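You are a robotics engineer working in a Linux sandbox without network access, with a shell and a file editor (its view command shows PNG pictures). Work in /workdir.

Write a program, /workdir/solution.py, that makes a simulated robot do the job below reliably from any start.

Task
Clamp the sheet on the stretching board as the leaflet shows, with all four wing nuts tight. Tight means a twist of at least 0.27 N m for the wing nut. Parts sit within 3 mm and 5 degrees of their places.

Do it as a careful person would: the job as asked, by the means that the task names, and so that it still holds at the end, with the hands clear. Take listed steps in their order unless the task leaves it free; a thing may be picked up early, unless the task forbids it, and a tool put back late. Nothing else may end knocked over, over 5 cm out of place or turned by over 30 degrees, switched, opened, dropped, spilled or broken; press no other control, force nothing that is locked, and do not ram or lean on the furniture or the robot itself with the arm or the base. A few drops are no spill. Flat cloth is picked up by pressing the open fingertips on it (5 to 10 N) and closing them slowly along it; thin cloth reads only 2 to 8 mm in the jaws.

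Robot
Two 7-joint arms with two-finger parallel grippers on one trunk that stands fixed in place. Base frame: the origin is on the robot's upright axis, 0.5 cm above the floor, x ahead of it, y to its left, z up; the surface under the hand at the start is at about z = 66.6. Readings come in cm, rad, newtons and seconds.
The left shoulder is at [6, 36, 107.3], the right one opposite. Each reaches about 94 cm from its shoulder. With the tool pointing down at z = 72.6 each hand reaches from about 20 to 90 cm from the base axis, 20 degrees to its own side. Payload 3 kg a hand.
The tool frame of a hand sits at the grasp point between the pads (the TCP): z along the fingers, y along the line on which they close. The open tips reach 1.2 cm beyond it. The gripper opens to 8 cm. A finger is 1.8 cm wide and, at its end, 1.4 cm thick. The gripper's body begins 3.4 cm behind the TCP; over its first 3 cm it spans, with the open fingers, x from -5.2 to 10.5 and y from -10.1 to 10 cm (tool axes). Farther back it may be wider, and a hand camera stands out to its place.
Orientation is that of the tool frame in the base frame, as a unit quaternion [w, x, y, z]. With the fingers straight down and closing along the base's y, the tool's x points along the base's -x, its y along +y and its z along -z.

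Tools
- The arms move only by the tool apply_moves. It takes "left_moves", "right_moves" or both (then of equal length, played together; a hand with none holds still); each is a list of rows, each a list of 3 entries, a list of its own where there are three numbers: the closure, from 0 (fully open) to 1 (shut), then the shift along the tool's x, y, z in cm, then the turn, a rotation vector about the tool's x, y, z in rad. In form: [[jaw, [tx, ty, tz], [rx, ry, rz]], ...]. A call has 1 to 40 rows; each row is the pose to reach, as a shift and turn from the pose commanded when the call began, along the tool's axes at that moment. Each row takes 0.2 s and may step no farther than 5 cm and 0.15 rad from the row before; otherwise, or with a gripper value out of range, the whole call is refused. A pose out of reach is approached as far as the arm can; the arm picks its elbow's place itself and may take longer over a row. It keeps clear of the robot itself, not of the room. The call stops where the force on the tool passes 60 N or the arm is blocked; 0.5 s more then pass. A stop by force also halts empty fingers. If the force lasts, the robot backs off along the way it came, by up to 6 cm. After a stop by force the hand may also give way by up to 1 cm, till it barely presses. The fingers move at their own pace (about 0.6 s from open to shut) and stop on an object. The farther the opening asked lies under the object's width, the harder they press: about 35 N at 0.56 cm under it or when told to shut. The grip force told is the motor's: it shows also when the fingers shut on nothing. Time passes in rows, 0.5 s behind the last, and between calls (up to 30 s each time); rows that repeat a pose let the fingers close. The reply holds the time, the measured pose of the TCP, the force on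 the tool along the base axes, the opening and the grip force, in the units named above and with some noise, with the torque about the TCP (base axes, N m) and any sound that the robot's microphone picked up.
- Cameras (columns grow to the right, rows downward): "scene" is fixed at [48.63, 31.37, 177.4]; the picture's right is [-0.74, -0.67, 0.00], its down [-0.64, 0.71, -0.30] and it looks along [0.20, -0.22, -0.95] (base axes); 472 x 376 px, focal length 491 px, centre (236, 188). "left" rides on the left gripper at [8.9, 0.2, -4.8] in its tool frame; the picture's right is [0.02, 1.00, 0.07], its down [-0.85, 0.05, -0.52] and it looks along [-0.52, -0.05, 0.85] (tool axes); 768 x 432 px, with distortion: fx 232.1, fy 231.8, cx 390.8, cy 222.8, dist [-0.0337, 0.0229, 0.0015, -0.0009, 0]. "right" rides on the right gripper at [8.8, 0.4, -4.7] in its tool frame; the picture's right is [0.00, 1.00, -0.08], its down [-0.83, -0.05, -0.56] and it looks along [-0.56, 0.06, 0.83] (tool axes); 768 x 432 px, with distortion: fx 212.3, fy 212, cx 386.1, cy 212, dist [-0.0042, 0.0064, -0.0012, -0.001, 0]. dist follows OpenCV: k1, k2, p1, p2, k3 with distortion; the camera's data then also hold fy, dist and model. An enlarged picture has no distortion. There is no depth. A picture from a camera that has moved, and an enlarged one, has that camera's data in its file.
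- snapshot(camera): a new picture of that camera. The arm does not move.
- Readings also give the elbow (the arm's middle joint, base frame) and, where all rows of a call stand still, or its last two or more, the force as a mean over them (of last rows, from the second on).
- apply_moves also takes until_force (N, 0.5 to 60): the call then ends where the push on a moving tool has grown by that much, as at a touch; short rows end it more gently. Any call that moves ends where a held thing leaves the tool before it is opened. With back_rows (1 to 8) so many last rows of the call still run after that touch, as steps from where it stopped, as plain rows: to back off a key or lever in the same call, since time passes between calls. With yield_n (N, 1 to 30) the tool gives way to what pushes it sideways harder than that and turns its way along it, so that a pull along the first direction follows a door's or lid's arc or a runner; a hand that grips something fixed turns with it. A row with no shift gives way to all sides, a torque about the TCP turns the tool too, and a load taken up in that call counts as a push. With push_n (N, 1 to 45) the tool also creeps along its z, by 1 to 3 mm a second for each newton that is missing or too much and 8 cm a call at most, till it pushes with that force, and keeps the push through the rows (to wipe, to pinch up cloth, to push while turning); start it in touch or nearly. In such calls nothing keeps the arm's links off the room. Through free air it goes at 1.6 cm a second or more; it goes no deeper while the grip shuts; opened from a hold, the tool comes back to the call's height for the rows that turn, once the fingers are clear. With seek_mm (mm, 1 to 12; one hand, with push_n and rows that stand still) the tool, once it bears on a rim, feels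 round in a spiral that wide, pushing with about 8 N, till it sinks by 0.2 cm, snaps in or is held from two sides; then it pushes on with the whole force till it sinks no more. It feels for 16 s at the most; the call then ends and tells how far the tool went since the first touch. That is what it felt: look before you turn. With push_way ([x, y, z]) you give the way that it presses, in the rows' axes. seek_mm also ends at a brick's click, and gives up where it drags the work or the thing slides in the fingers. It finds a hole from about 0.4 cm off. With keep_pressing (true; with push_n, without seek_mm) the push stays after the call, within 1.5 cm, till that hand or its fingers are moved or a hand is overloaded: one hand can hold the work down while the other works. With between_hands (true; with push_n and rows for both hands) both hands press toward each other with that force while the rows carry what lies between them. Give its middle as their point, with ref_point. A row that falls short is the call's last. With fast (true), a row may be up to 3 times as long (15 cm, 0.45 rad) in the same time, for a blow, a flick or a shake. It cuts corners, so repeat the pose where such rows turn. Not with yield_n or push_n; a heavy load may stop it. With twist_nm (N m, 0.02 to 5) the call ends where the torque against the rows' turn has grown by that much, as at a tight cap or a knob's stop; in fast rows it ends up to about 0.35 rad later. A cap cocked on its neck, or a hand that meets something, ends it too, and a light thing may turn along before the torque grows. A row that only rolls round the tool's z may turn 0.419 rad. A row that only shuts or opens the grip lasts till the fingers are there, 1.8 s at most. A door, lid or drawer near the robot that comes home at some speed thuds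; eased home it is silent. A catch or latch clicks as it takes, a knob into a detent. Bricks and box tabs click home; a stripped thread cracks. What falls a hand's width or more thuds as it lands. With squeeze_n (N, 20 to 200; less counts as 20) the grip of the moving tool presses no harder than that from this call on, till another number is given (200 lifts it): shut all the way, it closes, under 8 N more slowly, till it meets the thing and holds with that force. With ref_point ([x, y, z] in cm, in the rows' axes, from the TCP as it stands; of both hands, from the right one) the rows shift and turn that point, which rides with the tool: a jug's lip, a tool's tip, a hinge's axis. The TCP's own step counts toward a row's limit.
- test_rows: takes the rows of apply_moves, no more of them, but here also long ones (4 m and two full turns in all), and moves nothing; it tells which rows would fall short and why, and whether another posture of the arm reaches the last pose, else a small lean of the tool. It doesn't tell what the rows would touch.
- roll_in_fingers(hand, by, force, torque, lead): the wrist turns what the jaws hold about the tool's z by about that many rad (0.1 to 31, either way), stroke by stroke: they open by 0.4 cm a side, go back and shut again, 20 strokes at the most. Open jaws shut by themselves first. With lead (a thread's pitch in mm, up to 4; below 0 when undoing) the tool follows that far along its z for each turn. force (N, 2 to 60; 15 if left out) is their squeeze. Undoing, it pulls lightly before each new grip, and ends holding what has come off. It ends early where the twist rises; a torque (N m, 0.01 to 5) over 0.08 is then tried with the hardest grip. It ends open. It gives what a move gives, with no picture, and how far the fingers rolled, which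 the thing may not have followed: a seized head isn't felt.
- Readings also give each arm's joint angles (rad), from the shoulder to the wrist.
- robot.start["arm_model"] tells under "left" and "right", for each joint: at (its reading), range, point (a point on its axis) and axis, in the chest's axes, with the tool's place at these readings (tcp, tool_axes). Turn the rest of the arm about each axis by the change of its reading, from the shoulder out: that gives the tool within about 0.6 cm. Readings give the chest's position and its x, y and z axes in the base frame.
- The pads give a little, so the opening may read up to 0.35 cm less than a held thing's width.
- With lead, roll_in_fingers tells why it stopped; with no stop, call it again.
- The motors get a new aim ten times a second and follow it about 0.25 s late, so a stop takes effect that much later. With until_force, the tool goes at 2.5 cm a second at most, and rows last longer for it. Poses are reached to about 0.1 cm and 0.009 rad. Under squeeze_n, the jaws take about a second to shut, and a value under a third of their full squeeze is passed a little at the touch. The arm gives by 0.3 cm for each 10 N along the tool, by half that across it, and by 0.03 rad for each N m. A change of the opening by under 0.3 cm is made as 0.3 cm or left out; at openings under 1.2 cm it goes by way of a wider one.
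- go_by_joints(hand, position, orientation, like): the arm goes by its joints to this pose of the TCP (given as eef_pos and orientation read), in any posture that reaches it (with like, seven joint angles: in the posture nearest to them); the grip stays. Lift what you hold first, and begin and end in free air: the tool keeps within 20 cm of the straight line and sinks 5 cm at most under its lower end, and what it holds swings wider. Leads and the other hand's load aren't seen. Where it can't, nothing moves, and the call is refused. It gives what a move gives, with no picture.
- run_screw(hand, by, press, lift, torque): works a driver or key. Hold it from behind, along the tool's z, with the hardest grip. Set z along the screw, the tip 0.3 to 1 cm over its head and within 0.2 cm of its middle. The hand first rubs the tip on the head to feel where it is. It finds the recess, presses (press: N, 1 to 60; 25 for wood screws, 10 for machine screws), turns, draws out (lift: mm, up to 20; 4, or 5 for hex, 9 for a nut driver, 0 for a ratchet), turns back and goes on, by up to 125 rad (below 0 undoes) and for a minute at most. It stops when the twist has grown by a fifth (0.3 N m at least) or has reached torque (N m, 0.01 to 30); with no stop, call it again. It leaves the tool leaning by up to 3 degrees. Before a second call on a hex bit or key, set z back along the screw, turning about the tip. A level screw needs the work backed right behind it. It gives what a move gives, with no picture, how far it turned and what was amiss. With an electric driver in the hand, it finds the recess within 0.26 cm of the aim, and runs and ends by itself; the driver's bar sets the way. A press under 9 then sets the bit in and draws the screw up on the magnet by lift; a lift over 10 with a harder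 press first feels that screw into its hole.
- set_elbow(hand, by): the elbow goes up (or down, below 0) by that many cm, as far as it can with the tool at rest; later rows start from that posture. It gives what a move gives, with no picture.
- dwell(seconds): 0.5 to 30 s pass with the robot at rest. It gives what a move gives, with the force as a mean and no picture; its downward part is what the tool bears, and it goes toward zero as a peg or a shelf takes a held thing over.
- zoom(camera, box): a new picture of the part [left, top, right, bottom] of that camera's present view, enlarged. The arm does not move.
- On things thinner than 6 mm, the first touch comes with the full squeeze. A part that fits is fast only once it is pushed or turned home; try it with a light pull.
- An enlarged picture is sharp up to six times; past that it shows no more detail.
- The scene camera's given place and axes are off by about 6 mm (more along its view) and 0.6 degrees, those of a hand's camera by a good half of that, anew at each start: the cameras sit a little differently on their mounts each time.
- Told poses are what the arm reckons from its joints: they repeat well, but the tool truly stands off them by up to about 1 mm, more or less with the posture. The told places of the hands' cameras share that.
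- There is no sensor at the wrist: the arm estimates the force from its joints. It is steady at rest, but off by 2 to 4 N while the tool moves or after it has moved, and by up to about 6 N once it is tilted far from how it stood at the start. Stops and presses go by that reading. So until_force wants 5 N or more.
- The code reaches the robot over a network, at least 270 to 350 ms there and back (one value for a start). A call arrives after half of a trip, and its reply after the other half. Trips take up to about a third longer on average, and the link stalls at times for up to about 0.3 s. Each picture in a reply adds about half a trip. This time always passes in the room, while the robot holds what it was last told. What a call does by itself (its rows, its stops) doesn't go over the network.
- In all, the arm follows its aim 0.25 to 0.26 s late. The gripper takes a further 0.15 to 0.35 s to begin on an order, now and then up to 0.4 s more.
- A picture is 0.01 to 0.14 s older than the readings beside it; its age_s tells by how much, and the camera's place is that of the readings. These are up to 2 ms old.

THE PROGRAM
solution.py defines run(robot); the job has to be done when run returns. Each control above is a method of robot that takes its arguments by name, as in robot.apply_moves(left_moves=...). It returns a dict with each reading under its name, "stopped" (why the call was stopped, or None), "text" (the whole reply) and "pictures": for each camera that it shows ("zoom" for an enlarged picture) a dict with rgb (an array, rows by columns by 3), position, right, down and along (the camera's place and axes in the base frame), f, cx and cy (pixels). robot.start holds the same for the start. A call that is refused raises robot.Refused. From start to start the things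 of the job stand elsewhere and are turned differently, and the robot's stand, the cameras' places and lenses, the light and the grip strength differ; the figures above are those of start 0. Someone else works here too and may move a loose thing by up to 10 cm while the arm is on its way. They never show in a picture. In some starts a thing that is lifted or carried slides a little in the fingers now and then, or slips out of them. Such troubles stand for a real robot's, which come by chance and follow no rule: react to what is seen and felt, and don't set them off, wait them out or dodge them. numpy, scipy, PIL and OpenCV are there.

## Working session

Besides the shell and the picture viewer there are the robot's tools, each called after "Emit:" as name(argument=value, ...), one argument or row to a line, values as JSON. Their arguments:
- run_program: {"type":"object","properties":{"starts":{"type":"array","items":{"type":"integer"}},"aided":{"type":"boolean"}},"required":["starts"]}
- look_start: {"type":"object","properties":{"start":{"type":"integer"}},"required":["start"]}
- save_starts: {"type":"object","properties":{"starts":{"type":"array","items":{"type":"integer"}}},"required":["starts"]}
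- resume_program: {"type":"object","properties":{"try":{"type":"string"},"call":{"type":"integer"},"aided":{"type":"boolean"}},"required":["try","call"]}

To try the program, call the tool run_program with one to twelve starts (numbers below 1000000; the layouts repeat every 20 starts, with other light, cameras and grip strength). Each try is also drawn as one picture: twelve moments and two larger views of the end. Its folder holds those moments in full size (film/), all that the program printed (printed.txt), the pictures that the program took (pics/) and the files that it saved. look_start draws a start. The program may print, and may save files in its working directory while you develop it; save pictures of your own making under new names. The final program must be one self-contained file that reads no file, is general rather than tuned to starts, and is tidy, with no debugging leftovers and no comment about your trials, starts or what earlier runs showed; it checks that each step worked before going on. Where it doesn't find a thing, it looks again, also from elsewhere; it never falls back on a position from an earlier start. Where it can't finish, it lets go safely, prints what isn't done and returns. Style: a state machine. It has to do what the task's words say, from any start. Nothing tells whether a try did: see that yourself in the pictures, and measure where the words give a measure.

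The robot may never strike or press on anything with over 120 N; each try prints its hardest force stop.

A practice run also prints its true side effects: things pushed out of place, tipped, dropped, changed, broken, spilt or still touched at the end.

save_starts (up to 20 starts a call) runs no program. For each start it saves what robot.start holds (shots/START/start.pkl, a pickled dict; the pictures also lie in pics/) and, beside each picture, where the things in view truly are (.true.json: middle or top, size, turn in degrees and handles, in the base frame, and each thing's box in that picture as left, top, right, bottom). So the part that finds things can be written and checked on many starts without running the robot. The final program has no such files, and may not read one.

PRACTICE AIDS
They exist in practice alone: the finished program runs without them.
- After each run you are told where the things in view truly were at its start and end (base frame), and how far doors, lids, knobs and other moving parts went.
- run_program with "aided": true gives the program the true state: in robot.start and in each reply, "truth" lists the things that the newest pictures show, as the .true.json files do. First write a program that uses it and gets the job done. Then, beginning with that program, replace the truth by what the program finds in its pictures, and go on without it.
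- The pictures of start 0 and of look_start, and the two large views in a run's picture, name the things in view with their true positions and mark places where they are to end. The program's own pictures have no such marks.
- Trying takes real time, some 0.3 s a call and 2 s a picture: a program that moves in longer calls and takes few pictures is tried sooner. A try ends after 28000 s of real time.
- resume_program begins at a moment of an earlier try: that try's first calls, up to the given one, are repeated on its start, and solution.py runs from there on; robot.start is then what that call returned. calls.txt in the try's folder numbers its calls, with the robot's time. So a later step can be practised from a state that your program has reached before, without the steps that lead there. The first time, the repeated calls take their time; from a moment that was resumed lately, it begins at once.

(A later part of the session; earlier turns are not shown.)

```bash
cd /workdir && cat src/c_rig.py src/g_plan.py
```

```text
# ------------------------------------------------------------------ the robot


class Trouble(Exception):
    """A step didn't work out; the state machine looks again and retries."""


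def shoulder(hand):
    return np.array([6.0, 36.0 * SIDE[hand], 107.3])


def reach_left(hand, place, axes=FINGERS_DOWN):
    """By how many cm the arm could stretch farther than it must for this pose."""
    back = shoulder(hand) - (place - WRIST * axes[:, 2])
    along = back @ axes[:, 2]
    return 71.9 - np.hypot(along, np.sqrt(max(back @ back - along ** 2, 0.0)) - 8.8)


def lean_and_yaw(hand, place, axes):
    """The tool's lean from upright, its yaw unwrapped into the wrist's range, and the turn left there."""
    tip = np.cross(-UP, axes[:, 2])
    lean = unit(tip) * np.arctan2(norm(tip), -axes[2, 2])
    middle = bearing(place - shoulder(hand)) - SIDE[hand] * np.pi / 4
    off = wrap(bearing(-(turn(-lean) @ axes)[:, 0]) - middle)
    return lean, middle + off, 2.86 - abs(off)


def between(hand, start, end, step=3.5):
    """The poses on a straight way, at most `step` cm apart, turning the way round that the wrist allows."""
    (lean0, yaw0, _), (lean1, yaw1, _) = lean_and_yaw(hand, *start), lean_and_yaw(hand, *end)
    count = int(max(norm(end[0] - start[0]) / step, np.hypot(norm(lean1 - lean0), yaw1 - yaw0) / 0.115)) + 1
    return [(start[0] + s * (end[0] - start[0]), turn(lean0 + s * (lean1 - lean0)) @ tool_axes(yaw0 + s * (yaw1 - yaw0)))
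            for s in np.arange(1, count + 1) / count]


def wrist_out(hand, place, axes):
    """The level way from the shoulder to the wrist; the arm is cramped where it is short."""
    return flat(place - WRIST * axes[:, 2] - shoulder(hand))


def elbow_stays_in(hand, place, axes):
    """A tool that leans outward can swing the elbow out after it, against a wall beside the robot."""
    line = unit(place - WRIST * axes[:, 2] - shoulder(hand))
    swing = min(30.0, 7.0 * np.sqrt(max(reach_left(hand, place, axes), 0.0)))
    leaning, upright = (SIDE[hand] * (12.5 * line + swing * unit(up - line * (up @ line)))[1] for up in (-axes[:, 2], UP))
    return leaning < max(6.5, upright + 1.0)


def can_reach(hand, place, axes, spare=1.0):
    return (reach_left(hand, place, axes) > spare and lean_and_yaw(hand, place, axes)[2] > 0
            and norm(wrist_out(hand, place, axes)) > 22 and elbow_stays_in(hand, place, axes))


def within_reach(hand, place, axes):
    """The place, moved toward or away from the shoulder as far as the arm needs it."""
    out = wrist_out(hand, place, axes)
    place = place + unit(out) * max(29.0 - norm(out), 0.0)
    for _ in range(6):
        place = place - unit(out) * max(3.0 - reach_left(hand, place, axes), 0.0)
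    return place


def closure(opening):
    return float(np.clip(1 - opening / 8, 0, 1))


def finger_parts(width):
    """The fingers and the underside of the gripper in tool axes, a little too large."""
    parts = [box([-1.6, 1.6], [-10, 10], [-3.2, -8])]
    for side in (1, -1):
        face = width / 2 - 0.05
        parts.append(box([-1, 1], [side * face, side * (face + 1.55)], [-0.7, TIP]))
        parts.append(np.vstack([box([-1, 1], [side * (face + 0.7), side * (face + 1.8)], [-0.5]),
                                box([-1.2, 1.2], [side * (face + 1.2), side * (face + 3.0)], [-3.4])]))
    return parts


class Rig:
    """The two arms and their cameras, commanded in base coordinates."""

    def __init__(self, robot):
        self.robot = robot
        self.now = dict(robot.start)
        self.jaw = {hand: closure(self.width(hand)) for hand in HANDS}
        self.fix = {camera: np.zeros(6) for camera in HANDS + ("scene",)}
        self.mounts = {hand: [] for hand in HANDS}
        self.lens = {}

    def call(self, control, **arguments):
        try:
            reply = getattr(self.robot, control)(**arguments)
        except self.robot.Refused as refusal:
            raise Trouble(f"{control} was refused: {refusal}") from refusal
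        self.now.update(reply)
        return reply

    def pose(self, hand):
        w, x, y, z = self.now[hand + "_orientation"]
        return np.array(self.now[hand + "_eef_pos"], float), Rotation.from_quat([x, y, z, w]).as_matrix()

    def width(self, hand):
        return float(self.now[hand + "_gripper_width"])

    def height(self, hand):
        return float(self.now[hand + "_eef_pos"][2])

    def twist(self, hand):
        return float(self.now[hand + "_moment"][2])

    def play(self, rows_by_hand, **options):
        """Play (jaw, shift, turn) rows; gives why they were stopped, or None."""
        for hand, rows in rows_by_hand.items():
            self.jaw[hand] = rows[-1][0]
            options[hand + "_moves"] = [[float(jaw), list(map(float, shift)), list(map(float, spin))]
                                        for jaw, shift, spin in rows]
        return self.call("apply_moves", **options)["stopped"]

    def follow(self, hand, poses, hold=0, opening=None, **options):
        """Go through (place, axes) poses, one a row; gives why that was stopped, or None."""
        jaw = self.jaw[hand] if opening is None else closure(opening)
        poses = poses + poses[-1:] * hold
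        while poses:
            start, start_axes = self.pose(hand)
            rows = [(jaw, start_axes.T @ (place - start), turn_vector(start_axes.T @ axes)) for place, axes in poses[:40]]
            rows = list(itertools.takewhile(lambda row: norm(row[2]) < 3.0, rows))
            stopped = self.play({hand: rows}, **options)
            if stopped:
                return stopped
            poses = poses[len(rows):]
            if poses:
                poses = between(hand, self.pose(hand), poses[0]) + poses[1:]
        return None

    def move(self, hand, place, axes=None, step=3.5, **how):
        start = self.pose(hand)
        return self.follow(hand, between(hand, start, (place, start[1] if axes is None else axes), step), **how)

    def go(self, hand, place, axes=None, within=0.6, **how):
        """Move through free air, and check the arrival."""
        axes = self.pose(hand)[1] if axes is None else axes
        for _ in range(3):
            stopped = self.move(hand, place, axes, **how)
            if stopped:
                raise Trouble(stopped)
            here, here_axes = self.pose(hand)
            miss = max(norm(here - place), 8 * norm(turn_vector(here_axes.T @ axes)))
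            if miss < within:
                return
        if miss > max(within, 0.4):
            raise Trouble(f"the {hand} hand fell short by {miss:.1f} cm")

    def would_reach(self, hand, place, axes):
        """Ask the robot whether the arm gets to this pose from where it is."""
        start, start_axes = self.pose(hand)
        rows = [[self.jaw[hand], (start_axes.T @ (p - start)).tolist(), turn_vector(start_axes.T @ a).tolist()]
                for p, a in between(hand, (start, start_axes), (place, axes))[::-4][::-1]]
        return f"{hand} hand would fall short" not in self.call("test_rows", **{hand + "_moves": rows})

    def unwind(self, hand, place):
        """If the arm has wound itself up, take it to that place in the posture that it started in."""
        joints = self.now[hand + "_joint angles"]
        if abs(joints[2]) > 1.4 or abs(joints[4]) > 1.8:
            self.call("go_by_joints", hand=hand, position=list(map(float, place)), orientation=[0.0, 0.0, 1.0, 0.0],
                      like=list(self.robot.start[hand + "_joint angles"]))

    def yaw(self, hand):
        return lean_and_yaw(hand, *self.pose(hand))[1]

    def spin(self, hand, angle, step=0.4, **options):
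        """Roll the tool about its own axis, clockwise seen from above; gives why that was stopped, or None."""
        count = int(abs(angle) / step) + 1
        return self.play({hand: [(self.jaw[hand], STILL, UP * angle * (i + 1) / count) for i in range(count)]}, **options)

    def touch_down(self, hand, lowest, force=6.0, step=0.2, expected=np.inf):
        """Sink straight down to the height `lowest`, or till something is met; gives the height reached.

        A touch above the expected height is tried again, as the force reading jumps at times.
        """
        for _ in range(4):
            before = self.height(hand)
            stopped = self.move(hand, at_height(self.pose(hand)[0], lowest), step=step, until_force=force)
            if not stopped or self.height(hand) < expected or before - self.height(hand) < 0.05:
                break
        return self.height(hand)

    def rise(self, hand, by, step=1.5):
        self.go(hand, self.pose(hand)[0] + by * UP, step=step, within=2.0)

    def set_jaws(self, hand, opening, **options):
        self.play({hand: [(closure(opening), STILL, STILL)] * 2}, **options)
        return self.width(hand)

    def mount(self, hand):
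        """The camera's corrected place and axes in the tool frame."""
        place = np.mean([m[0] for m in self.mounts[hand]], axis=0)
        axes = Rotation.from_matrix(np.mean([m[1] for m in self.mounts[hand]], axis=0)).as_matrix()
        return place + axes @ self.fix[hand][:3], axes @ turn(self.fix[hand][3:])

    def tool_in(self, hand, view):
        """The tool's pose when the view was taken; the camera's data are finer than the readings."""
        place, axes = self.mount(hand)
        tool = view.axes @ axes.T
        return view.place - tool @ place, tool

    def picture(self, camera, around=None):
        """A new view; a hand camera's is enlarged to the points `around`, if given."""
        if around is None:
            view = View(self.call("snapshot", camera=camera)["pictures"][camera], self.fix[camera])
            self.lens[camera] = view
        else:
            reply = self.call("zoom", camera=camera, box=self._frame(camera, around))
            view = View(reply["pictures"]["zoom"], self.fix[camera])
        if camera in HANDS:
            place, axes = self.pose(camera)
            if len(self.mounts[camera]) < 8:
                self.mounts[camera].append((axes.T @ (view.told_place - place), axes.T @ view.told_axes))
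            view.mask_out(placed(finger_parts(self.width(camera)), place, axes))
        return view

    def _frame(self, hand, points):
        (place, axes), (eye, eye_axes), lens = self.pose(hand), self.mount(hand), self.lens[hand]
        local = ((points - place) @ axes - eye) @ eye_axes
        pixels = lens.centre + lens.focal * local[:, :2] / np.maximum(local[:, 2:], 0.5)
        low = np.clip(pixels.min(axis=0), 0, lens.size - 40)
        high = np.clip(pixels.max(axis=0), low + 40, lens.size)
        return [int(v) for v in (*low, *high)]

    def downward_pitch(self, hand):
        """The tool's pitch at which the camera looks nearly straight down."""
        along = self.mount(hand)[1][:, 2]
        return np.arctan2(-along[0], along[2]) - 0.25

    def view_place(self, hand, target, axes, distance, rise=0.08):
        """Where the TCP is when the camera sees the target from that distance, a little above its middle."""
        eye, eye_axes = self.mount(hand)
        return target - axes @ (eye + distance * eye_axes @ unit([0, -rise, 1]))


# ------------------------------------------------------------------ choosing grips

Grasp = namedtuple("Grasp", "hand place axes opening cost")
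PITCHES = (-0.38, 0.8)  # how far the hand can pitch either way with its fingertips on a surface
SAFE_LEAN = 0.63  # a nut that is let go leaning less than this settles on its base


def end_for_end(bar):
    return Part(bar.kind, bar.place, bar.axes @ turn(UP * np.pi))


def tool_for(held, place, axes):
    """The tool's pose that puts the held part at this pose."""
    tool = axes @ held.axes.T
    return place - tool @ held.place, tool


def is_upright(nut):
    return nut.axes[2, 2] > 0.97


def standing_pitch(held):
    """The tool's pitch at which a nut held across its wings has them upward."""
    return float(np.arctan2(held.axes[0, 2], -held.axes[2, 2]))


def lean_left(held):
    """How far that nut still leans when the hand has pitched as far as it can."""
    return abs(standing_pitch(held) - np.clip(standing_pitch(held), *PITCHES))


def resting_pitches(held):
    """The tool's pitches at which the held nut may be put down, each with its cost."""
    if abs(held.axes[1, 0]) < 0.85:
        return [(0.0, 0.0)]
    wish = standing_pitch(held)
    stands = [(3 * abs(pitch - wish), pitch) for pitch in np.clip(wish, *PITCHES) * np.array([1, 0.9, 0.8])
              if abs(pitch - wish) < SAFE_LEAN]
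    return stands + [(3.0, np.clip(wish - np.sign(wish) * np.pi / 2, *PITCHES)), (5.0, 0.0)]


def grip_over(points, aim, axes, level):
    """The TCP that has the aim between the pads, the jaws centred on the points and the tips not under the level."""
    across = (points - aim) @ axes[:, 1]
    depth = max(0.45, TIP + (0.9 * abs(axes[2, 0]) + level - aim[2]) / -axes[2, 2])
    return aim + axes[:, 1] * (across.max() + across.min()) / 2 - axes[:, 2] * depth, np.ptp(across)


class Planner:
    """Chooses how parts are taken and put down; grips like those that failed before cost more."""

    def __init__(self, mover):
        self.mover, self.site = mover, mover.site
        self.failed = []

    def failures_near(self, point, within=2.5):
        return [grasp for grasp in self.failed if norm(flat(grasp.place - point)) < within]

    def give_up_on(self, part):
        self.failed.append(Grasp(None, part.place, np.eye(3), 0.0, 0.0))

    def _rank(self, grasps, part, level):
        """The reachable grasps whose fingers and body are clear, the best first."""
        ranked = []
        for opening in {grasp.opening for grasp in grasps}:
            group = [g for g in grasps if g.opening == opening and can_reach(g.hand, g.place, g.axes)]
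            if not group:
                continue
            gaps = self.mover.clearance([(g.place, g.axes) for g in group], opening, without=part, above=level + 0.1)
            for grasp, gap in zip(group, gaps):
                repeats = sum(norm(old.axes - grasp.axes) < 0.3 for old in self.failures_near(grasp.place))
                if gap > 0.08:
                    ranked.append(grasp._replace(cost=grasp.cost + max(0.5 - gap, 0.0) + 0.7 * repeats))
        return sorted(ranked, key=lambda grasp: grasp.cost)

    def _first_reached(self, options, alone=True):
        """The first of the (hand, place, axes, ...) options that the robot says it gets to."""
        for option in options[:4] + options[4::len(options) // 12 + 1]:
            if alone:
                self.mover.park(OTHER[option[0]])
            if self.mover.rig.would_reach(*option[:3]):
                return option
        return None

    def _first_clear(self, options, opening, above, gap, alone=True):
        """The pose of the cheapest (hand, place, axes, cost) option that keeps the gap and can be reached."""
        gaps = self.mover.clearance([option[1:3] for option in options], opening, above=above) if options else []
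        best = self._first_reached(sorted((o for o, found in zip(options, gaps) if found > gap), key=lambda o: o[3]), alone)
        return best and best[1:3]

    def bar_grasp(self, bar, hand, from_ends, pitches=(0.0,)):
        """A grip across the bar, one of `from_ends` cm from the end that is under the camera."""
        kit, grasps = self.site.kit, []
        lying = bar if bar.axes[2, 2] < 0.998 else Part(bar.kind, bar.place, turn(UP * bearing(bar.axes[:, 0])))
        over_rim = kit.tray[2] - kit.tray_floor + 0.2
        for way, from_end, pitch, tips, slack in itertools.product(
                (lying, end_for_end(lying)), from_ends, pitches, (0.25, over_rim), (1.2, 0.6)):
            axes = way.axes @ tool_axes(0.0, pitch)
            height = tips + TIP * np.cos(pitch) + 0.9 * abs(np.sin(pitch))
            place = way.place + way.axes @ [from_end - kit.size[bar.kind][0] / 2, 0, height]
            askew = abs(wrap(bearing(way.axes[:, 0]) - bearing(place - shoulder(hand))))
            cost = 0.1 * abs(from_end - from_ends[0]) + abs(pitch) + tips + 0.2 * askew - 0.3 * slack
            grasps.append(Grasp(hand, place, axes, kit.bar_width + slack, cost))
        return self._first_reached(self._rank(grasps, bar, bar.place[2] + 0.15))

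    def seating(self, seat, hand):
        """The seat's studs, first the one to be under the camera, and where the bar may be held for that."""
        kit, options = self.site.kit, []
        for studs in (seat[1:], seat[:0:-1]):
            near, far = (self.site.stud(i) for i in studs)
            along, axes = unit(far - near), tool_axes(bearing(far - near))
            poses = {d: (near + along * (d - kit.bar_width / 2) - UP * 0.8, axes) for d in (8.0, 6.5, 5.0)}
            clear = self.mover.clearance(list(poses.values()), above=near[2] + 3) > 0.3
            from_ends = [d for (d, pose), free in zip(poses.items(), clear) if free and can_reach(hand, *pose)]
            if from_ends:
                options.append((abs(wrap(bearing(along) - bearing(near - shoulder(hand)) + 0.3 * SIDE[hand])), studs, from_ends))
        return min(options)[1:] if options else None

    def _nut_grips(self, nut, level):
        """(place, axes, opening, cost) of grips across the wing tips, and of pinches of the hub from any side."""
        kit = self.site.kit
        points, upright = np.vstack(kit.shape(nut)), is_upright(nut)
        wings = bearing(nut.axes[:, 0])
        for side, pitch, skew in itertools.product((1, -1), (-0.36, -0.27, -0.18, 0.0, 0.3, 0.6, 0.75), (0.0, 0.15, -0.15)):
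            axes = tool_axes(wings + side * np.pi / 2 + skew, pitch)
            aim = nut.place + nut.axes[:, 2] * kit.high * 1.22 + axes[:, 0] * np.clip(1.7 * pitch, -0.48, 0.35)
            place, width = grip_over(points, aim, axes, level)
            local = (points - place) @ axes
            depth = max(local[way * local[:, 1] > width / 2 - 0.1, 2].min() for way in (1, -1))
            lean = lean_left(relative(nut, place, axes))
            cost = (lean if lean < SAFE_LEAN else 1.35) + 2 * abs(skew) + (2.0 if upright else 0.9) * abs(pitch)
            if depth < TIP - 0.1 and abs(nut.axes[2, 0]) < 0.38:
                yield place, axes, width, cost + 2 * max(depth - 0.95, 0.0)
        hub = nut.place + nut.axes[:, 2] * kit.high * 0.5
        for skew, pitch, aside, raised in itertools.product(np.arange(16) * np.pi / 8, (0.0, -0.3, 0.3), (0.0, 0.6, -0.6),
                                                            (0.0, 0.8 * kit.high)):
            axes = tool_axes(wings + skew, pitch)
            place, width = grip_over(points, hub + axes[:, 0] * aside, axes, level + raised)
            if (hub - place) @ axes[:, 2] < TIP + 0.25:
                yield place, axes, width, 1.5 + 0.6 * abs(np.sin(2 * skew)) + abs(pitch) + 0.5 * abs(aside) + 0.6 * raised

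    def nut_grasp(self, nut, wanted_hand):
        """A grip from which the nut can be stood up or put on; failing that, one that gets it onto the sheet."""
        floor, lowest = self.site.level(self.site.kit.middle(nut)), np.vstack(self.site.kit.shape(nut))[:, 2].min()
        level, grasps = floor if abs(lowest - floor) < 0.35 else lowest, []
        wanted_hand = wanted_hand if is_upright(nut) else nearer_hand(nut.place)
        for (place, axes, width, cost), slack, hand in itertools.product(self._nut_grips(nut, level), (1.3, 0.6), HANDS):
            cost += 0.1 * abs(wrap(bearing(-axes[:, 0]) - bearing(place - shoulder(hand)))) - 0.2 * slack
            if hand == wanted_hand or abs(place[1] - self.site.middle[1]) < 15:
                grasps.append(Grasp(hand, place, axes, round(width + slack, 1), cost + 0.6 * (hand != wanted_hand)))
        return self._first_reached(self._rank(grasps, nut, level + 0.15))

    def put_down(self, hand, held):
        """The tool's pose that rests the held part on the board: a nut standing if it can be, else with its axis level."""
        site, options = self.site, []
        spots, level = box([0, -2.5, 2.5, -5, 5], [0, -2, 2], [0]), site.sheet[2]
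        if held.kind == "nut":
            turns = [(cost, tool_axes(yaw, pitch)) for cost, pitch in resting_pitches(held) for yaw in np.arange(24) * np.pi / 12]
        else:
            turns = [(0.0, tool_for(held, STILL, turn(UP * (site.sheet[3] + half)))[1]) for half in (0, np.pi)]
            spots, level = spots[:3], level + site.kit.bar_height * (held.kind == "long")
        for (cost, axes), spot in itertools.product(turns, spots):
            part = absolute(held, STILL, axes)
            middle = site.middle + turn(UP * site.sheet[3]) @ spot
            place = at_height(middle - site.kit.middle(part), level - np.vstack(site.kit.shape(part))[:, 2].min())
            outward = bearing(place - shoulder(hand))
            if part.axes[2, 2] < 0.5:
                cost += 0.4 * abs(wrap(bearing(-part.axes[:, 2]) - outward - 0.4 * SIDE[hand]))
            cost += 0.1 * abs(wrap(bearing(-axes[:, 0]) - outward)) + 0.05 * norm(spot)
            cost += sum(max(7.0 - norm(flat(other.place - middle)), 0.0) for other in site.loose)
            if can_reach(hand, place, axes):
                options.append((hand, place, axes, cost))
        best = self._first_clear(options, site.kit.span + 1.5, level + 0.3, 0.1)
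        if best is None:
            raise Trouble("there is no room on the board to put a part down")
        return best

    def _holds(self, hand, busy):
        """(hand, place, axes, cost) of presses on a bar, the cheaper the farther from the other hand's work at `busy`."""
        site, steps = self.site, np.linspace(0, 0.6, 13)[:, None]
        other_arm = flat(busy) + steps * flat(shoulder(OTHER[hand]) - busy)
        for seat, share, swing in itertools.product(SEATS, (0.22, 0.36, 0.5, 0.64, 0.78), (0, 0.4, -0.4, 0.8, -0.8)):
            a, b = (site.stud(i) for i in seat[1:])
            place = at_height(a + share * (b - a), site.bar_top + TIP)
            axes = tool_axes(bearing(busy - place) + swing)
            arm = flat(place) + steps * flat(shoulder(hand) - place)
            arms_apart = np.linalg.norm(arm[:, None] - other_arm, axis=2).min()
            hands_apart = norm(flat(busy - place)) - 5 * abs(swing)
            if can_reach(hand, place, axes) and hands_apart > 18:
                yield hand, place, axes, -min(arms_apart + 5, hands_apart) - 0.1 * hands_apart

    def hold_spot(self, hand, busy):
        best = self._first_clear(list(self._holds(hand, busy)), 0.0, self.site.bar_top + 0.3, 1.0, alone=False)
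        if best is None:
            raise Trouble("the other hand finds no place to hold the board")
        return best

    def hand_for(self, stud):
        """The hand that turns that stud's nut: it has to reach it, and leave the other one room to hold the board."""
        top = self.site.stud(stud)
        able = [hand for hand in HANDS if can_reach(hand, top, tool_axes(bearing(top - shoulder(hand))), 0.5)]
        return min(able, key=lambda hand: min((hold[3] for hold in self._holds(OTHER[hand], top)), default=0.0),
                   default=nearer_hand(top))

    def stroke_start(self, hand, place):
        """The yaw from which the hand has most room for half a turn clockwise at this place."""
        easiest = bearing(place - shoulder(hand)) - 0.3 * SIDE[hand] + np.pi / 2

        def cost(yaw):
            poses = [(place, tool_axes(yaw - a)) for a in np.linspace(-0.2, np.pi + 0.2, 16)]
            cramped = max(1.5 - self.mover.clearance(poses, above=place[2] + 3).min(), 0.0)
            return 5 * (min(lean_and_yaw(hand, *pose)[2] for pose in poses) < 0) + cramped + 0.2 * abs(yaw - easiest)
        return min(easiest + np.arange(-1.2, 1.21, 0.15), key=cost)
```

```bash
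cd /workdir && cat dev/tail.py dev/lib.py dev/lg.sh dev/res.sh mk.sh dev/ed.py
```

```text
# ======== development logging (not part of the final program)
import pickle, time, traceback
np.set_printoptions(precision=2, suppress=True, linewidth=200)
_F = None; _J = None; _PICS = []; _ARM = []
def L(*a):
    print('%6.1f #%d' % (_J.rig.now['clock'], _J.rig.calls), *a, file=_F); _F.flush()
def _truth(P, names=('nut', 'bar')):
    T = [t for t in _J.rig.now.get('truth', []) if t['name'].endswith(names)]
    if not T: return ''
    t = min(T, key=lambda t: norm(np.array(t['centre']) - P)); return 'TRUE %s y%s t%s' % (t['centre'], t['yaw'], t['tilt'])
def _fmt(v):
    if isinstance(v, Part): return '%s%s x%s z%s' % (v.kind, v.place, v.axes[:, 0], v.axes[:, 2])
    if isinstance(v, Grasp): return 'grasp %s %s yaw %.2f pitch %.2f open %.1f cost %.2f' % (v.hand, v.place, bearing(-v.axes[:, 0]), np.arcsin(v.axes[2, 0]), v.opening, v.cost)
    if isinstance(v, Block): return 'B%s' % v.middle
    if isinstance(v, dict): return str({k: _fmt(x) for k, x in v.items()})
    if isinstance(v, (list, tuple)): return '(' + ', '.join(_fmt(x) for x in v) + ')'
    if isinstance(v, np.ndarray) and v.shape == (3, 3): return 'yaw %.2f pitch %.2f' % (bearing(-v[:, 0]), np.arcsin(v[2, 0]))
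    if isinstance(v, float): return '%.2f' % v
    return getattr(v, '__name__', str(v))
def _spy(owner, name, extra=None):
    f = owner[name] if isinstance(owner, dict) else getattr(owner, name)
    def g(*a, **k):
        try: r = f(*a, **k)
        except Trouble as e: L('  !!', name, e); raise
        L('  ' * (owner is not Job), name, '->', _fmt(r) if not isinstance(r, View) else '', extra(r, a) if extra else ''); return r
    g.__name__ = name
    owner.__setitem__(name, g) if isinstance(owner, dict) else setattr(owner, name, g)
_call = Rig.call; Rig.calls = 0
def _c(self, control, **k):
    self.calls += 1; r = _call(self, control, **k)
    for h in HANDS:
        if control == 'apply_moves' and h + '_moves' in k: _ARM.append((self.calls, h, *self.pose(h), r[h + '_joint angles'], r[h + '_elbow'], k[h + '_moves'], r['clock']))
    if control == 'apply_moves' and (r['stopped'] or set(k) & {'until_force', 'twist_nm', 'push_n', 'squeeze_n'}):
        h = 'left' if 'left_moves' in k else 'right'
        L('     ', h[0], {a: b for a, b in k.items() if 'moves' not in a}, r[h + '_eef_pos'], 'yaw %.2f' % self.yaw(h), 'F', r[h + '_force'], 'Mz', r[h + '_moment'][2], 'w', r[h + '_gripper_width'], (r['stopped'] or '')[:80])
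    if control == 'test_rows' and any('fall short' in a for a in r): L('     test', [str(b)[:150] for a, b in r.items() if 'fall short' in a])
    for line in r.get('text', '').split('\n'):
        if control == 'apply_moves' and not line.startswith(('left_', 'right_', 'chest', 'clock', 'stopped', 'left joints', 'right joints', 'head pan', 'stops so far', 'hardest')): L('     TEXT', line[:160])
    return r
Rig.call = _c
_pic = Rig.picture
def _p(self, camera, around=None):
    v = _pic(self, camera, around); d = dict(v.__dict__); del d['smooth']
    d['rgb'] = cv2.imencode('.jpg', d['rgb'], [cv2.IMWRITE_JPEG_QUALITY, 97, cv2.IMWRITE_JPEG_SAMPLING_FACTOR, cv2.IMWRITE_JPEG_SAMPLING_FACTOR_444])[1]; d['free'] = cv2.imencode('.png', d['free'])[1]
    s = _J.site
    _PICS.append(dict(call=self.calls, by=[f.name for f in traceback.extract_stack()[:-1] if f.name not in ('g', 'run')][-4:], camera=camera, view=d, truth=self.now.get('truth'),
                      sheet=None if s is None else s.sheet.copy(), high=None if s is None else s.kit.high, seated=None if s is None else set(s.seated), held=None if _J.held is None else tuple(_J.held), pose=self.pose(camera) if camera in HANDS else None))
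    return v
Rig.picture = _p
for n in 'find_board calibrate survey choose draw_board return_board put_down relay_bar part_bars fetch_bar seat_bar check_bar press_bar plan_nut start_nut hold_board return_to_nut turn_nut check_nut recover'.split(): _spy(Job, n, lambda r, a: '')
_spy(Job, 'held_twist', lambda r, a: 'open Mz %.2f other %s' % (_J.rig.twist(_J.hand), _J.rig.now[OTHER[_J.hand] + '_force']))
_spy(Job, 'see_held_bar', lambda r, a: _truth(r.place, 'bar') + ' HELD ' + _fmt(_J.held))
_spy(Mover, 'measure_stud', lambda r, a: 'off %s kz %.3f' % (r - _J.site.stud(a[2]), _J.site.kit.high))
_spy(Mover, 'measure_nut', lambda r, a: _truth(a[2], 'nut'))
for n in 'bar_grasp nut_grasp put_down hold_spot'.split(): _spy(Planner, n)
for n in 'find_surroundings room_in_front bar_on_studs'.split(): _spy(globals(), n)
_spy(globals(), 'fit_board', lambda r, a: _truth(0, 'board'))
_fp = fit_part
def fit_part(views, kit, part, *a, **k):
    r = _fp(views, kit, part, *a, **k); by = traceback.extract_stack()[-2].name
    if by in ('take', 'check_bar', 'start_nut'): L('   fit in', by, 'shift', r[0].place - part.place, 'turn', turn_vector(r[0].axes @ part.axes.T), 'sup', np.array(r[1]), _truth(part.place))
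    return r
_sv = Job.survey
def survey(self):
    r = _sv(self); L('   loose', [(p.kind, np.round(p.place, 1).tolist()) for p in self.site.loose], 'table %.2f' % self.site.table); return r
Job.survey = survey
MAX_TROUBLES = 8; _LIMIT = 2000; _STATES = {}; _RESUME = None
_ch = Job.choose
def choose(self):
    s, r = self.site, self.rig
    if r.now['clock'] - r.robot.start['clock'] > _LIMIT: print('DEV LIMIT'); return None
    _STATES[r.calls] = pickle.dumps(dict(high=s.kit.high, screens={k: tuple(b) for k, b in s.screens.items()}, loose=[tuple(p) for p in s.loose], parked=self.mover.parked,
        site={k: v for k, v in vars(s).items() if k not in ('kit', 'screens', 'loose')}, rig={k: getattr(r, k) for k in ('fix', 'mounts', 'jaw', 'calls')},
        job={k: getattr(self, k) for k in ('surveys', 'board_home', 'stud_heights', 'hand')}))
    return _ch(self)
Job.choose = choose
def _restore():
    d = pickle.loads(_RESUME); J = _J; s = J.site = Site(d['site']['sheet']); vars(s).update(d['site']); s.kit = Kit(s.wide(), d['high'])
    s.screens = {k: Block(*b) for k, b in d['screens'].items()}; s.loose = [Part(*p) for p in d['loose']]; vars(J.rig).update(d['rig']); vars(J).update(d['job'])
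    J.mover = Mover(J.rig, s); J.planner = Planner(J.mover); J.mover.parked = d['parked']
    for h in HANDS: J.rig.picture(h)
    return (lambda: experiment(J)) if 'experiment' in globals() else J.choose
def run(robot):
    global _F, _J
    if _RESUME: robot.start.update(robot.dwell(seconds=0.5))
    _F = open('log.txt', 'w'); _J = Job(robot)
    if _RESUME: _J.find_board = _restore
    try: _J.run()
    finally: pickle.dump(_PICS, open('views.pkl', 'wb')); pickle.dump(_ARM, open('arm.pkl', 'wb')); pickle.dump(_STATES, open('states.pkl', 'wb'))
import glob,pickle,sys,time
for f in sorted(glob.glob('/workdir/src/[a-y]*.py')): exec(compile(open(f).read(),f,'exec'))
np.set_printoptions(precision=3,suppress=True,linewidth=170)
def Rq(q): return Rotation.from_quat([q[1],q[2],q[3],q[0]]).as_matrix()
def draw(view,parts,col=(0,255,0),im=None):
    im=view.rgb.copy() if im is None else im
    w,n=outline(view,parts,3.0)
    for u in view.project(w@np.vstack(parts)):
        if abs(u).max()<5000: cv2.circle(im,tuple(np.round(u).astype(int)),1 if view.focal[0]>500 else 0,col,-1)
    return im
def sheet_of(ims,cols,w,out='/workdir/tmp/m.png'):
    ims=[cv2.resize(i,(w,int(w*ims[0].shape[0]/ims[0].shape[1])),interpolation=cv2.INTER_AREA) for i in ims]
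    while len(ims)%cols: ims.append(ims[0]*0)
    cv2.imwrite(out,np.vstack([np.hstack(ims[i:i+cols]) for i in range(0,len(ims),cols)])[...,::-1])
def crop(view,im,P,half):
    u=view.project(P); r=half*view.px_per_cm(P)
    return cv2.warpAffine(im,np.array([[150/r,0,150-u[0]*150/r],[0,150/r,150-u[1]*150/r]]),(300,300))
def revive(d):
    v=View.__new__(View); v.__dict__.update(d); v.rgb=cv2.imdecode(d['rgb'],1); v.free=cv2.imdecode(d['free'],0)
    v.smooth=cv2.GaussianBlur(v.rgb.astype(np.float32),(0,0),.9); return v
def load_log(s,run='01[5-6]'):
    log,sheet,fix=pickle.load(open(glob.glob(f'/workdir/runs/{run}_start{s}/log.pkl')[-1],'rb')); out=[]; T={}
    for tag,h,d,tr,pose in log:
        v=revive(d); v.correct(fix[h]); out.append((tag,h,v,pose))
        for t in tr:
            if 'centre' in t: T[t['name'],tuple(t['centre'])]=t
    b=[t for t in T.values() if 'board' in t['name']][0]; k=b['size'][0]/26.4; kz=b['size'][2]/4.1
    site=Site(np.r_[b['centre'][:2],b['foot_top_z'][0]+1.75*kz,np.radians(b['yaw']),SHEET*k]); site.kit=Kit(k,kz)
    return out,site,list(T.values())
def load_views(run):
    P=pickle.load(open(glob.glob(f'/workdir/runs/{run}/views.pkl')[-1],'rb')); return P
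def site_of(p):
    site=Site(p['sheet'].copy()); site.kit=Kit(site.wide(),p['high']); site.seated=set(p['seated']); return site
def truths(P):
    T={}
    for p in P:
        for t in p['truth'] or []:
            if 'centre' in t: T[t['name'],tuple(t['centre'])]=t
    return list(T.values())
class FakeRig:
    def would_reach(self,*a): return True
def load_state(run,call=None):
    S=pickle.load(open(glob.glob(f'/workdir/runs/{run}/states.pkl')[-1],'rb'))
    if call is not None and call not in S: print(list(S))
    d=pickle.loads(S[max(S) if call is None else call]); s=Site(d['site']['sheet']); vars(s).update(d['site']); s.kit=Kit(s.wide(),d['high'])
    s.screens={k:Block(*b) for k,b in d['screens'].items()}; s.loose=[Part(*p) for p in d['loose']]
    r=Rig.__new__(Rig); vars(r).update(d['rig']); r.would_reach=lambda *a:True
    m=Mover(r,s); m.parked=set(HANDS); return s,m,Planner(m)
#!/bin/sh
# lg.sh RUN T0 T1 [width]
sed -e 's/#/ #/' runs/$1/log.txt | awk -v a=$2 -v b=$3 '$1>=a && $1<=b' | grep -v -E "squeeze|find_surr|room_in|choose ->|survey ->" | sed -e "s/[{}']//g;s/  */ /g;s/\[ /[/g;s/ \]/]/g;s/stopped in row \([0-9]*\) ([a-z]* hand): the force on.*/STOP\1/;s/; the comm.*//;s/until_force:/uf/" | cut -c1-${4:-170}
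#!/bin/sh
# res.sh RUN CALL [experiment.py]: builds a solution.py that resumes at a saved state
cd /workdir; python3 -c "
import pickle,sys
S=pickle.load(open('runs/$1/states.pkl','rb'))
if $2 not in S: sys.exit(str(list(S)))
print('_RESUME =',repr(S[$2]))" > tmp/state.py && ./mk.sh dev/tail.py tmp/state.py $3
#!/bin/sh
# mk.sh [dev files...]: builds solution.py from the sources, plus any development add-ons
cd /workdir; cat src/[a-h]*.py "$@" > solution.py; python3 -c "import solution"
def sub(f,a,b,n=1):
    p='/workdir/'+(f if '/' in f else 'src/'+f); s=open(p).read()
    assert s.count(a)==n,(f,s.count(a),a[:60]); open(p,'w').write(s.replace(a,b))
def cut(f,start,end,new):
    p='/workdir/'+(f if '/' in f else 'src/'+f); s=open(p).read()
    assert s.count(start)==1,(f,s.count(start),start); i=s.index(start); j=s.index(end,i+len(start)) if end else len(s)
    open(p,'w').write(s[:i]+new+s[j:])
```

```bash
cd /workdir && for s in 140 141 142 144 145 146 148 151 153 156 157 159; do echo "== $s"; cut -c1-140 runs/023_start$s/printed.txt | head -14; done
```

```text
== 140
fetch_bar: stopped in row 3 (right hand): the held thing left the tool; the commanded pose is now the measured one
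check_bar: the board isn't where it was
DEV LIMIT
Not done: 0 bars are not in place and 2 wing nuts are not tight.
== 141
plan_nut: a finger came down on something
Done: all four bars are in place and all four wing nuts are tight.
== 142
put_down: stopped in row 13 (left hand): the held thing left the tool; the commanded pose is now the measured one
Done: all four bars are in place and all four wing nuts are tight.
== 144
plan_nut: no wing nut is where one was seen
choose: no loose wing nut is in sight
choose: no loose wing nut is in sight
choose: no loose wing nut is in sight
choose: no loose wing nut is in sight
choose: no loose wing nut is in sight
choose: no loose wing nut is in sight
choose: no loose wing nut is in sight
choose: no loose wing nut is in sight
Not done: 0 bars are not in place and 1 wing nuts are not tight.
== 145
plan_nut: there is no way to take hold of a wing nut
DEV LIMIT
Not done: 0 bars are not in place and 3 wing nuts are not tight.
== 146
check_bar: the bar isn't on its studs
fetch_bar: a stud isn't where the sheet says it is
choose: no loose short bar is in sight
choose: no loose short bar is in sight
choose: no loose short bar is in sight
fetch_bar: a stud isn't where the sheet says it is
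choose: no loose short bar is in sight
choose: no loose short bar is in sight
fetch_bar: a stud isn't where the sheet says it is
Not done: 3 bars are not in place and 4 wing nuts are not tight.
== 148
fetch_bar: a finger came down on something
plan_nut: the board isn't where it was
plan_nut: the board isn't where it was
plan_nut: the board isn't where it was
plan_nut: the board isn't where it was
plan_nut: stopped in row 3 (right hand): the held thing left the tool; the commanded pose is now the measured one
DEV LIMIT
Done: all four bars are in place and all four wing nuts are tight.
== 151
check_bar: the bar isn't on its studs
fetch_bar: the jaws closed on nothing
fetch_bar: the jaws closed on nothing
fetch_bar: the jaws closed on nothing
fetch_bar: the jaws closed on nothing
part_bars: there is no way to take hold of a short bar
part_bars: there is no way to take hold of a short bar
choose: stopped in row 20 (left hand): the arm was blocked; the commanded pose is now the measured one
survey: stopped in row 14 (left hand): the arm was blocked; the commanded pose is now the measured one
While taking the hands away: stopped in row 3 (left hand): the arm was blocked (forearm on something outside); the commanded pose is now the
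Not done: 3 bars are not in place and 4 wing nuts are not tight.
== 153
fetch_bar: the right hand fell short by 22.6 cm
fetch_bar: the right hand fell short by 25.9 cm
fetch_bar: the right hand fell short by 25.7 cm
plan_nut: stopped in row 3 (left hand): the held thing left the tool; the commanded pose is now the measured one
start_nut: the nut didn't go onto the stud
plan_nut: the jaws closed on nothing
DEV LIMIT
Not done: 0 bars are not in place and 1 wing nuts are not tight.
== 156
seat_bar: stopped in row 5 (right hand): the held thing left the tool; the commanded pose is now the measured one
check_bar: the bar isn't on its studs
plan_nut: the board isn't where it was
plan_nut: the board isn't where it was
survey: the board isn't where it was
survey: the board isn't where it was
plan_nut: the board isn't where it was
survey: the board isn't where it was
plan_nut: the board isn't where it was
Not done: 0 bars are not in place and 4 wing nuts are not tight.
== 157
fetch_bar: the jaws closed on nothing
press_bar: the bar doesn't lie in its place
plan_nut: no wing nut is where one was seen
survey: the board isn't where it was
plan_nut: no wing nut is where one was seen
turn_nut: the right hand fell short by 12.5 cm
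plan_nut: no wing nut is where one was seen
survey: the right hand fell short by 8.3 cm
survey: the board isn't where it was
Not done: 0 bars are not in place and 1 wing nuts are not tight.
== 159
check_bar: the bar isn't on its studs
fetch_bar: the bar sits askew in the jaws
survey: the board isn't where it was
survey: the board isn't where it was
survey: the board isn't where it was
survey: the board isn't where it was
survey: the board isn't where it was
survey: the board isn't where it was
survey: the board isn't where it was
Not done: 3 bars are not in place and 4 wing nuts are not tight.
```

```bash
cd /workdir && for s in 142 156 157; do echo "== $s"; grep -n -E "see_held_bar|seat_bar|bar_on_studs|press_bar|measure_stud" runs/023_start$s/log.txt | cut -c1-60 | tail -22 | awk '{printf "%s %s %s | ", $1,$2,$4} END {print ""}'; done
```

```text
== 142
70: 344.2 check_bar | 73: 363.3 press_bar | 78: 381.8 measure_stud | 79: 388.6 measure_stud | 83: 401.8 fetch_bar | 84: 405.8 see_held_bar | 86: 414.7 see_held_bar | 87: 419.6 see_held_bar | 89: 426.9 see_held_bar | 91: 433.9 see_held_bar | 93: 442.9 see_held_bar | 95: 452.4 see_held_bar | 97: 462.0 see_held_bar | 99: 472.1 see_held_bar | 104: 489.1 seat_bar | 108: 493.1 bar_on_studs | 109: 493.1 check_bar | 121: 555.3 press_bar | 166: 706.5 measure_stud | 237: 958.2 measure_stud | 291:1174.8 #542 -> | 346:1399.9 #630 -> | 
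== 156
72: 358.2 bar_on_studs | 73: 358.2 check_bar | 76: 378.5 press_bar | 81: 397.7 measure_stud | 82: 404.5 measure_stud | 86: 417.5 fetch_bar | 87: 421.0 see_held_bar | 89: 430.4 see_held_bar | 91: 440.3 seat_bar | 94: 444.2 bar_on_studs | 95: 444.2 check_bar | 98: 462.6 press_bar | 103: 481.9 measure_stud | 104: 488.9 measure_stud | 108: 502.5 fetch_bar | 109: 506.8 see_held_bar | 111: 516.2 see_held_bar | 113: 523.9 see_held_bar | 115: 533.9 seat_bar | 119: 537.8 bar_on_studs | 120: 537.8 check_bar | 131: 599.6 press_bar | 
== 157
99: 477.5 measure_stud | 100: 484.3 measure_stud | 104: 496.6 fetch_bar | 105: 500.0 see_held_bar | 107: 509.5 see_held_bar | 109: 520.0 seat_bar | 113: 523.9 bar_on_studs | 114: 523.9 check_bar | 126: 586.7 !! | 132: 625.8 bar_on_studs | 139: 647.0 measure_stud | 140: 653.6 measure_stud | 144: 666.5 fetch_bar | 145: 668.9 see_held_bar | 147: 676.9 see_held_bar | 149: 686.8 seat_bar | 153: 690.7 bar_on_studs | 154: 690.7 check_bar | 164: 744.5 press_bar | 191: 836.0 measure_stud | 288:1265.1 #575 -> | 352:1520.2 #677 -> | 
```

```bash
cd /workdir && sh dev/lg.sh 023_start142 378 560 230; echo; sh dev/lg.sh 023_start156 478 540 230; echo; sh dev/lg.sh 023_start157 470 525 230
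```

```text
 381.8 #169 measure_stud -> [34.34 13.03 84.82] off [0.09 0.07 0.04] kz 1.142
 388.6 #173 measure_stud -> [57.34 28.69 84.78] off [0.12 -0.01 -0.] kz 1.142
 392.8 #175 fit in take shift [0.07 0.03 -0.01] turn [0. -0.01 -0.] sup [1.] TRUE [48.1, 40.4, 81.5] y-152.0 t0
 398.3 #177 l uf 7 [41.52, 36.92, 82.4] yaw 0.49 F [2.0, -1.1, -0.6] Mz 0.16 w 4.16 
 401.8 #179 fetch_bar -> seat_bar 
 405.8 #181 see_held_bar -> long[50.94 18.28 85.47] x[0.82 0.56 -0.1] z[0.08 0.06 0.99] TRUE [50.8, 18.2, 86.4] y-146.0 t6 HELD long[-7.66 -0. 2.61] x[-0.99 0. 0.11] z[-0.11 0.01 -0.99]
 414.7 #186 l uf 8 [39.37, 16.34, 85.67] yaw 0.59 F [0.6, -0.6, 3.1] Mz 0.16 w 2.88 STOP11
 414.7 #187 see_held_bar -> long[45.92 20.76 83.91] x[0.83 0.56 -0.01] z[0. 0.01 1.] TRUE [45.7, 20.6, 84.8] y-146.0 t1 HELD long[-7.65 0. 2.64] x[-0.99 0. 0.12] z[-0.12 0.01 -0.99]
 419.6 #190 see_held_bar -> long[50.75 18.13 86.5] x[0.83 0.56 -0.01] z[0.01 0. 1.] TRUE [50.5, 17.9, 87.4] y-146.0 t1 HELD long[-7.65 0. 2.69] x[-0.99 0. 0.12] z[-0.12 0.01 -0.99]
 426.9 #194 l uf 8 [39.37, 16.3, 85.68] yaw 0.60 F [0.7, -0.5, 1.1] Mz 0.07 w 2.88 STOP10
 426.9 #195 see_held_bar -> long[45.87 20.76 83.89] x[0.82 0.57 -0.01] z[0.01 0. 1.] TRUE [45.6, 20.6, 84.8] y-146.0 t0 HELD long[-7.65 0.02 2.69] x[-0.99 0. 0.12] z[-0.12 0.01 -0.99]
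 433.9 #198 l uf 8 [39.52, 16.45, 85.65] yaw 0.59 F [2.7, 0.3, 0.4] Mz -0.04 w 2.88 STOP10
 433.9 #199 see_held_bar -> long[46.06 20.88 83.87] x[0.83 0.56 -0.] z[0. 0. 1.] TRUE [45.8, 20.7, 84.8] y-146.0 t0 HELD long[-7.65 0.02 2.68] x[-0.99 0. 0.12] z[-0.12 0.01 -0.99]
 442.9 #204 l uf 8 [39.22, 16.31, 85.68] yaw 0.59 F [-0.2, -1.7, 2.5] Mz 0.1 w 2.88 STOP8
 442.9 #205 see_held_bar -> long[45.74 20.74 83.91] x[0.83 0.56 -0.01] z[0. 0. 1.] TRUE [45.5, 20.6, 84.8] y-146.0 t0 HELD long[-7.65 0.02 2.67] x[-0.99 0. 0.12] z[-0.12 0.01 -0.99]
 452.4 #210 l uf 8 [39.26, 16.49, 85.69] yaw 0.59 F [-0.3, -0.4, -1.0] Mz 0.03 w 2.88 STOP9
 452.4 #211 see_held_bar -> long[45.8 20.92 83.89] x[0.83 0.56 -0.01] z[0.01 0. 1.] TRUE [45.6, 20.7, 84.8] y-146.0 t0 HELD long[-7.65 0.02 2.69] x[-0.99 0. 0.12] z[-0.12 0.01 -0.99]
 462.0 #216 l uf 8 [39.42, 16.16, 85.67] yaw 0.59 F [2.7, -0.5, -0.4] Mz 0.04 w 2.88 STOP11
 462.0 #217 see_held_bar -> long[45.96 20.58 83.87] x[0.83 0.56 -0.01] z[0.01 0. 1.] TRUE [45.7, 20.4, 84.8] y-146.0 t0 HELD long[-7.65 0.03 2.68] x[-0.99 0. 0.12] z[-0.12 0. -0.99]
 472.1 #222 l uf 8 [39.57, 16.62, 85.2] yaw 0.60 F [1.0, -1.6, 1.3] Mz 0.14 w 2.88 
 472.1 #223 see_held_bar -> long[46.05 21.11 83.44] x[0.82 0.57 -0.] z[0. -0. 1.] TRUE [45.8, 20.9, 84.3] y-146.0 t0 HELD long[-7.66 0.02 2.66] x[-0.99 0. 0.12] z[-0.12 0.01 -0.99]
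 475.9 #225 l uf 8 [39.49, 16.58, 84.6] yaw 0.59 F [-0.6, -0.6, 4.7] Mz 0.18 w 2.88 STOP8
 478.5 #227 l uf 8 [39.45, 16.67, 84.66] yaw 0.60 F [1.9, -3.7, 0.1] Mz 0.07 w 2.88 STOP4
 481.2 #229 l uf 10 [39.44, 16.8, 84.55] yaw 0.59 F [0.8, -3.2, 1.3] Mz -0.05 w 2.88 STOP4
 484.3 #231 l uf 16 [39.52, 16.67, 84.46] yaw 0.59 F [-0.6, -0.8, 4.1] Mz 0.08 w 2.88 STOP7
 489.1 #234 seat_bar -> check_bar 
 493.1 #236 fit_board -> ([51.28 12.75 0.6], 0.67) TRUE [51.3, 12.8, 82.5] y-146.0 t0
 493.1 #236 fit_board -> ([51.28 12.75 0.6], 0.67) TRUE [51.3, 12.8, 82.5] y-146.0 t0
 493.1 #237 fit_board -> ([51.28 12.73 0.6], 0.67) TRUE [51.3, 12.8, 82.5] y-146.0 t0
 493.1 #237 bar_on_studs -> long[45.62 20.95 83.47] x[0.82 0.56 -0.09] z[0.07 0.05 1.] 
 493.1 #237 check_bar -> press_bar 
 501.1 #239 l uf 10 [37.45, 15.18, 86.6] yaw 0.60 F [1.0, 1.1, 1.2] Mz 0.04 w 0.0 STOP7
 503.5 #240 l push_n: 14 [37.53, 15.45, 86.59] yaw 0.59 F [-4.2, -6.1, 11.3] Mz 0.15 w 0.0 
 511.1 #243 l uf 10 [53.93, 26.69, 85.32] yaw 0.60 F [1.2, -0.2, 1.7] Mz 0.04 w 0.0 STOP16
 513.5 #244 l push_n: 14 [53.82, 26.67, 85.32] yaw 0.60 F [6.6, -0.8, 13.3] Mz 0.05 w 0.0 
 520.4 #248 l uf 10 [37.41, 15.34, 86.62] yaw 0.60 F [1.1, -1.1, -0.6] Mz 0.13 w 0.0 STOP7
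 522.8 #249 l push_n: 14 [37.4, 15.55, 86.61] yaw 0.59 F [-4.5, -10.3, 13.1] Mz 0.11 w 0.0 
 531.6 #253 l uf 10 [53.92, 26.69, 85.31] yaw 0.60 F [0.7, 0.8, -0.5] Mz 0.09 w 0.0 STOP17
 534.0 #254 l push_n: 14 [53.81, 26.67, 85.31] yaw 0.60 F [6.5, -1.2, 14.4] Mz 0.15 w 0.0 
 542.4 #258 l uf 10 [37.44, 15.33, 85.65] yaw 0.59 F [0.0, -0.5, 2.1] Mz 0.1 w 0.0 STOP15
 544.8 #259 l push_n: 14 [37.6, 15.8, 84.88] yaw 0.60 F [-1.2, -3.0, 16.0] Mz 0.03 w 0.0 
 554.3 #263 l uf 10 [54.01, 26.67, 84.91] yaw 0.59 F [0.6, -0.9, 0.0] Mz 0.04 w 0.0 STOP21
 555.3 #264 press_bar -> choose 

 481.9 #218 measure_stud -> [37.91 13.25 62.49] off [0.04 -0.05 0.05] kz 0.974
 488.9 #222 measure_stud -> [60.66 15.71 62.49] off [0.04 0.04 0.05] kz 0.974
 493.8 #224 fit in take shift [0.03 0.07 0.08] turn [-0.01 -0.01 -0.] sup [0.96] TRUE [51.8, 33.0, 59.6] y162.0 t0
 499.2 #226 l uf 7 [47.29, 34.47, 60.68] yaw -0.32 F [-0.5, -2.1, 1.3] Mz -0.04 w 3.62 
 502.5 #228 fetch_bar -> seat_bar 
 506.8 #230 see_held_bar -> long[52.29 9.79 63.89] x[0.99 0.11 -0.] z[0. 0. 1.] TRUE [52.3, 9.8, 64.6] y-174.0 t1 HELD long[-4.69 0. 1.78] x[-1. 0. -0.] z[0. 0.01 -1.]
 516.2 #235 l uf 8 [44.71, 13.97, 63.23] yaw 0.11 F [-2.0, -0.3, 3.8] Mz -0.03 w 2.35 
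 516.2 #236 see_held_bar -> long[49.37 14.5 61.53] x[0.99 0.11 0.02] z[-0.02 -0. 1.] TRUE [49.3, 14.5, 62.2] y-173.0 t1 HELD long[-4.67 -0. 1.71] x[-1. 0. -0.01] z[0.01 0.01 -1.]
 523.9 #239 l uf 8 [44.66, 14.01, 62.98] yaw 0.10 F [-1.6, -3.3, 0.7] Mz -0.21 w 2.35 
 523.9 #240 see_held_bar -> long[49.33 14.51 61.27] x[0.99 0.11 0.01] z[-0.01 -0. 1.] TRUE [49.3, 14.5, 61.9] y-174.0 t1 HELD long[-4.67 0. 1.66] x[-1. 0. -0.02] z[0.02 0.01 -1.]
 528.8 #242 l uf 8 [44.63, 14.04, 61.92] yaw 0.11 F [-0.2, -4.5, 0.9] Mz -0.36 w 2.35 STOP11
 533.9 #245 seat_bar -> check_bar 
 537.8 #247 fit_board -> ([50.04 6.48 0.1], 0.65) TRUE [50.1, 6.5, 60.4] y6.0 t0
 537.8 #247 fit_board -> ([50.04 6.48 0.1], 0.65) TRUE [50.1, 6.5, 60.4] y6.0 t0
 537.8 #248 fit_board -> ([50. 6.46 0.1], 0.64) TRUE [50.1, 6.5, 60.4] y6.0 t0
 537.8 #248 bar_on_studs -> long[49.13 14.6 61.37] x[0.99 0.1 -0.11] z[0.11 0.01 0.99] 
 537.8 #248 check_bar -> press_bar 

 470.0 #205 fit_board -> ([64.98 0.94 3.07], 0.82) TRUE [65.0, 1.0, 72.3] y176.0 t0
 470.0 #205 fit_board -> ([64.98 0.94 3.07], 0.82) TRUE [65.0, 1.0, 72.3] y176.0 t0
 477.5 #209 measure_stud -> [53.38 10.43 74.61] off [0.01 -0.01 0.02] kz 1.113
 484.3 #213 measure_stud -> [77.71 8.82 74.63] off [-0.03 0. 0.04] kz 1.113
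 488.2 #215 fit in take shift [-0.07 -0.01 -0.06] turn [0. 0. -0.] sup [0.99] TRUE [70.3, 20.3, 71.4] y179.0 t0
 493.6 #217 l uf 7 [64.84, 20.46, 72.29] yaw -0.02 F [1.0, 0.5, 0.4] Mz 0.23 w 3.16 
 496.6 #219 fetch_bar -> seat_bar 
 500.0 #221 see_held_bar -> long[67.61 4.42 76.13] x[1. -0.07 -0.] z[0. -0. 1.] TRUE [67.7, 4.5, 77.0] y176.0 t5 HELD long[-5.46 -0.04 1.73] x[-1. -0.01 0.] z[-0. -0.01 -1.]
 509.5 #226 l uf 8 [60.05, 9.99, 74.98] yaw -0.06 F [0.2, 0.8, -0.7] Mz 0.13 w 2.57 
 509.5 #227 see_held_bar -> long[65.48 9.63 73.45] x[1. -0.07 -0.] z[0. -0.01 1.] TRUE [65.5, 9.6, 74.1] y176.0 t5 HELD long[-5.44 -0.01 1.57] x[-1. -0.01 0.] z[-0. -0.01 -1.]
 514.6 #229 l uf 8 [60.12, 10.07, 73.73] yaw -0.06 F [-0.4, -1.8, 3.3] Mz 0.1 w 2.55 
 520.0 #232 seat_bar -> check_bar 
 523.9 #234 fit_board -> ([64.97 0.98 3.08], 0.58) TRUE [65.0, 1.0, 72.3] y176.0 t0
 523.9 #234 fit_board -> ([64.97 0.98 3.08], 0.58) TRUE [65.0, 1.0, 72.3] y176.0 t0
 523.9 #235 fit_board -> ([64.96 0.95 3.08], 0.55) TRUE [65.0, 1.0, 72.3] y176.0 t0
 523.9 #235 bar_on_studs -> long[65.44 9.69 73.45] x[0.99 -0.07 -0.11] z[0.11 -0.01 0.99] 
 523.9 #235 check_bar -> press_bar 
```

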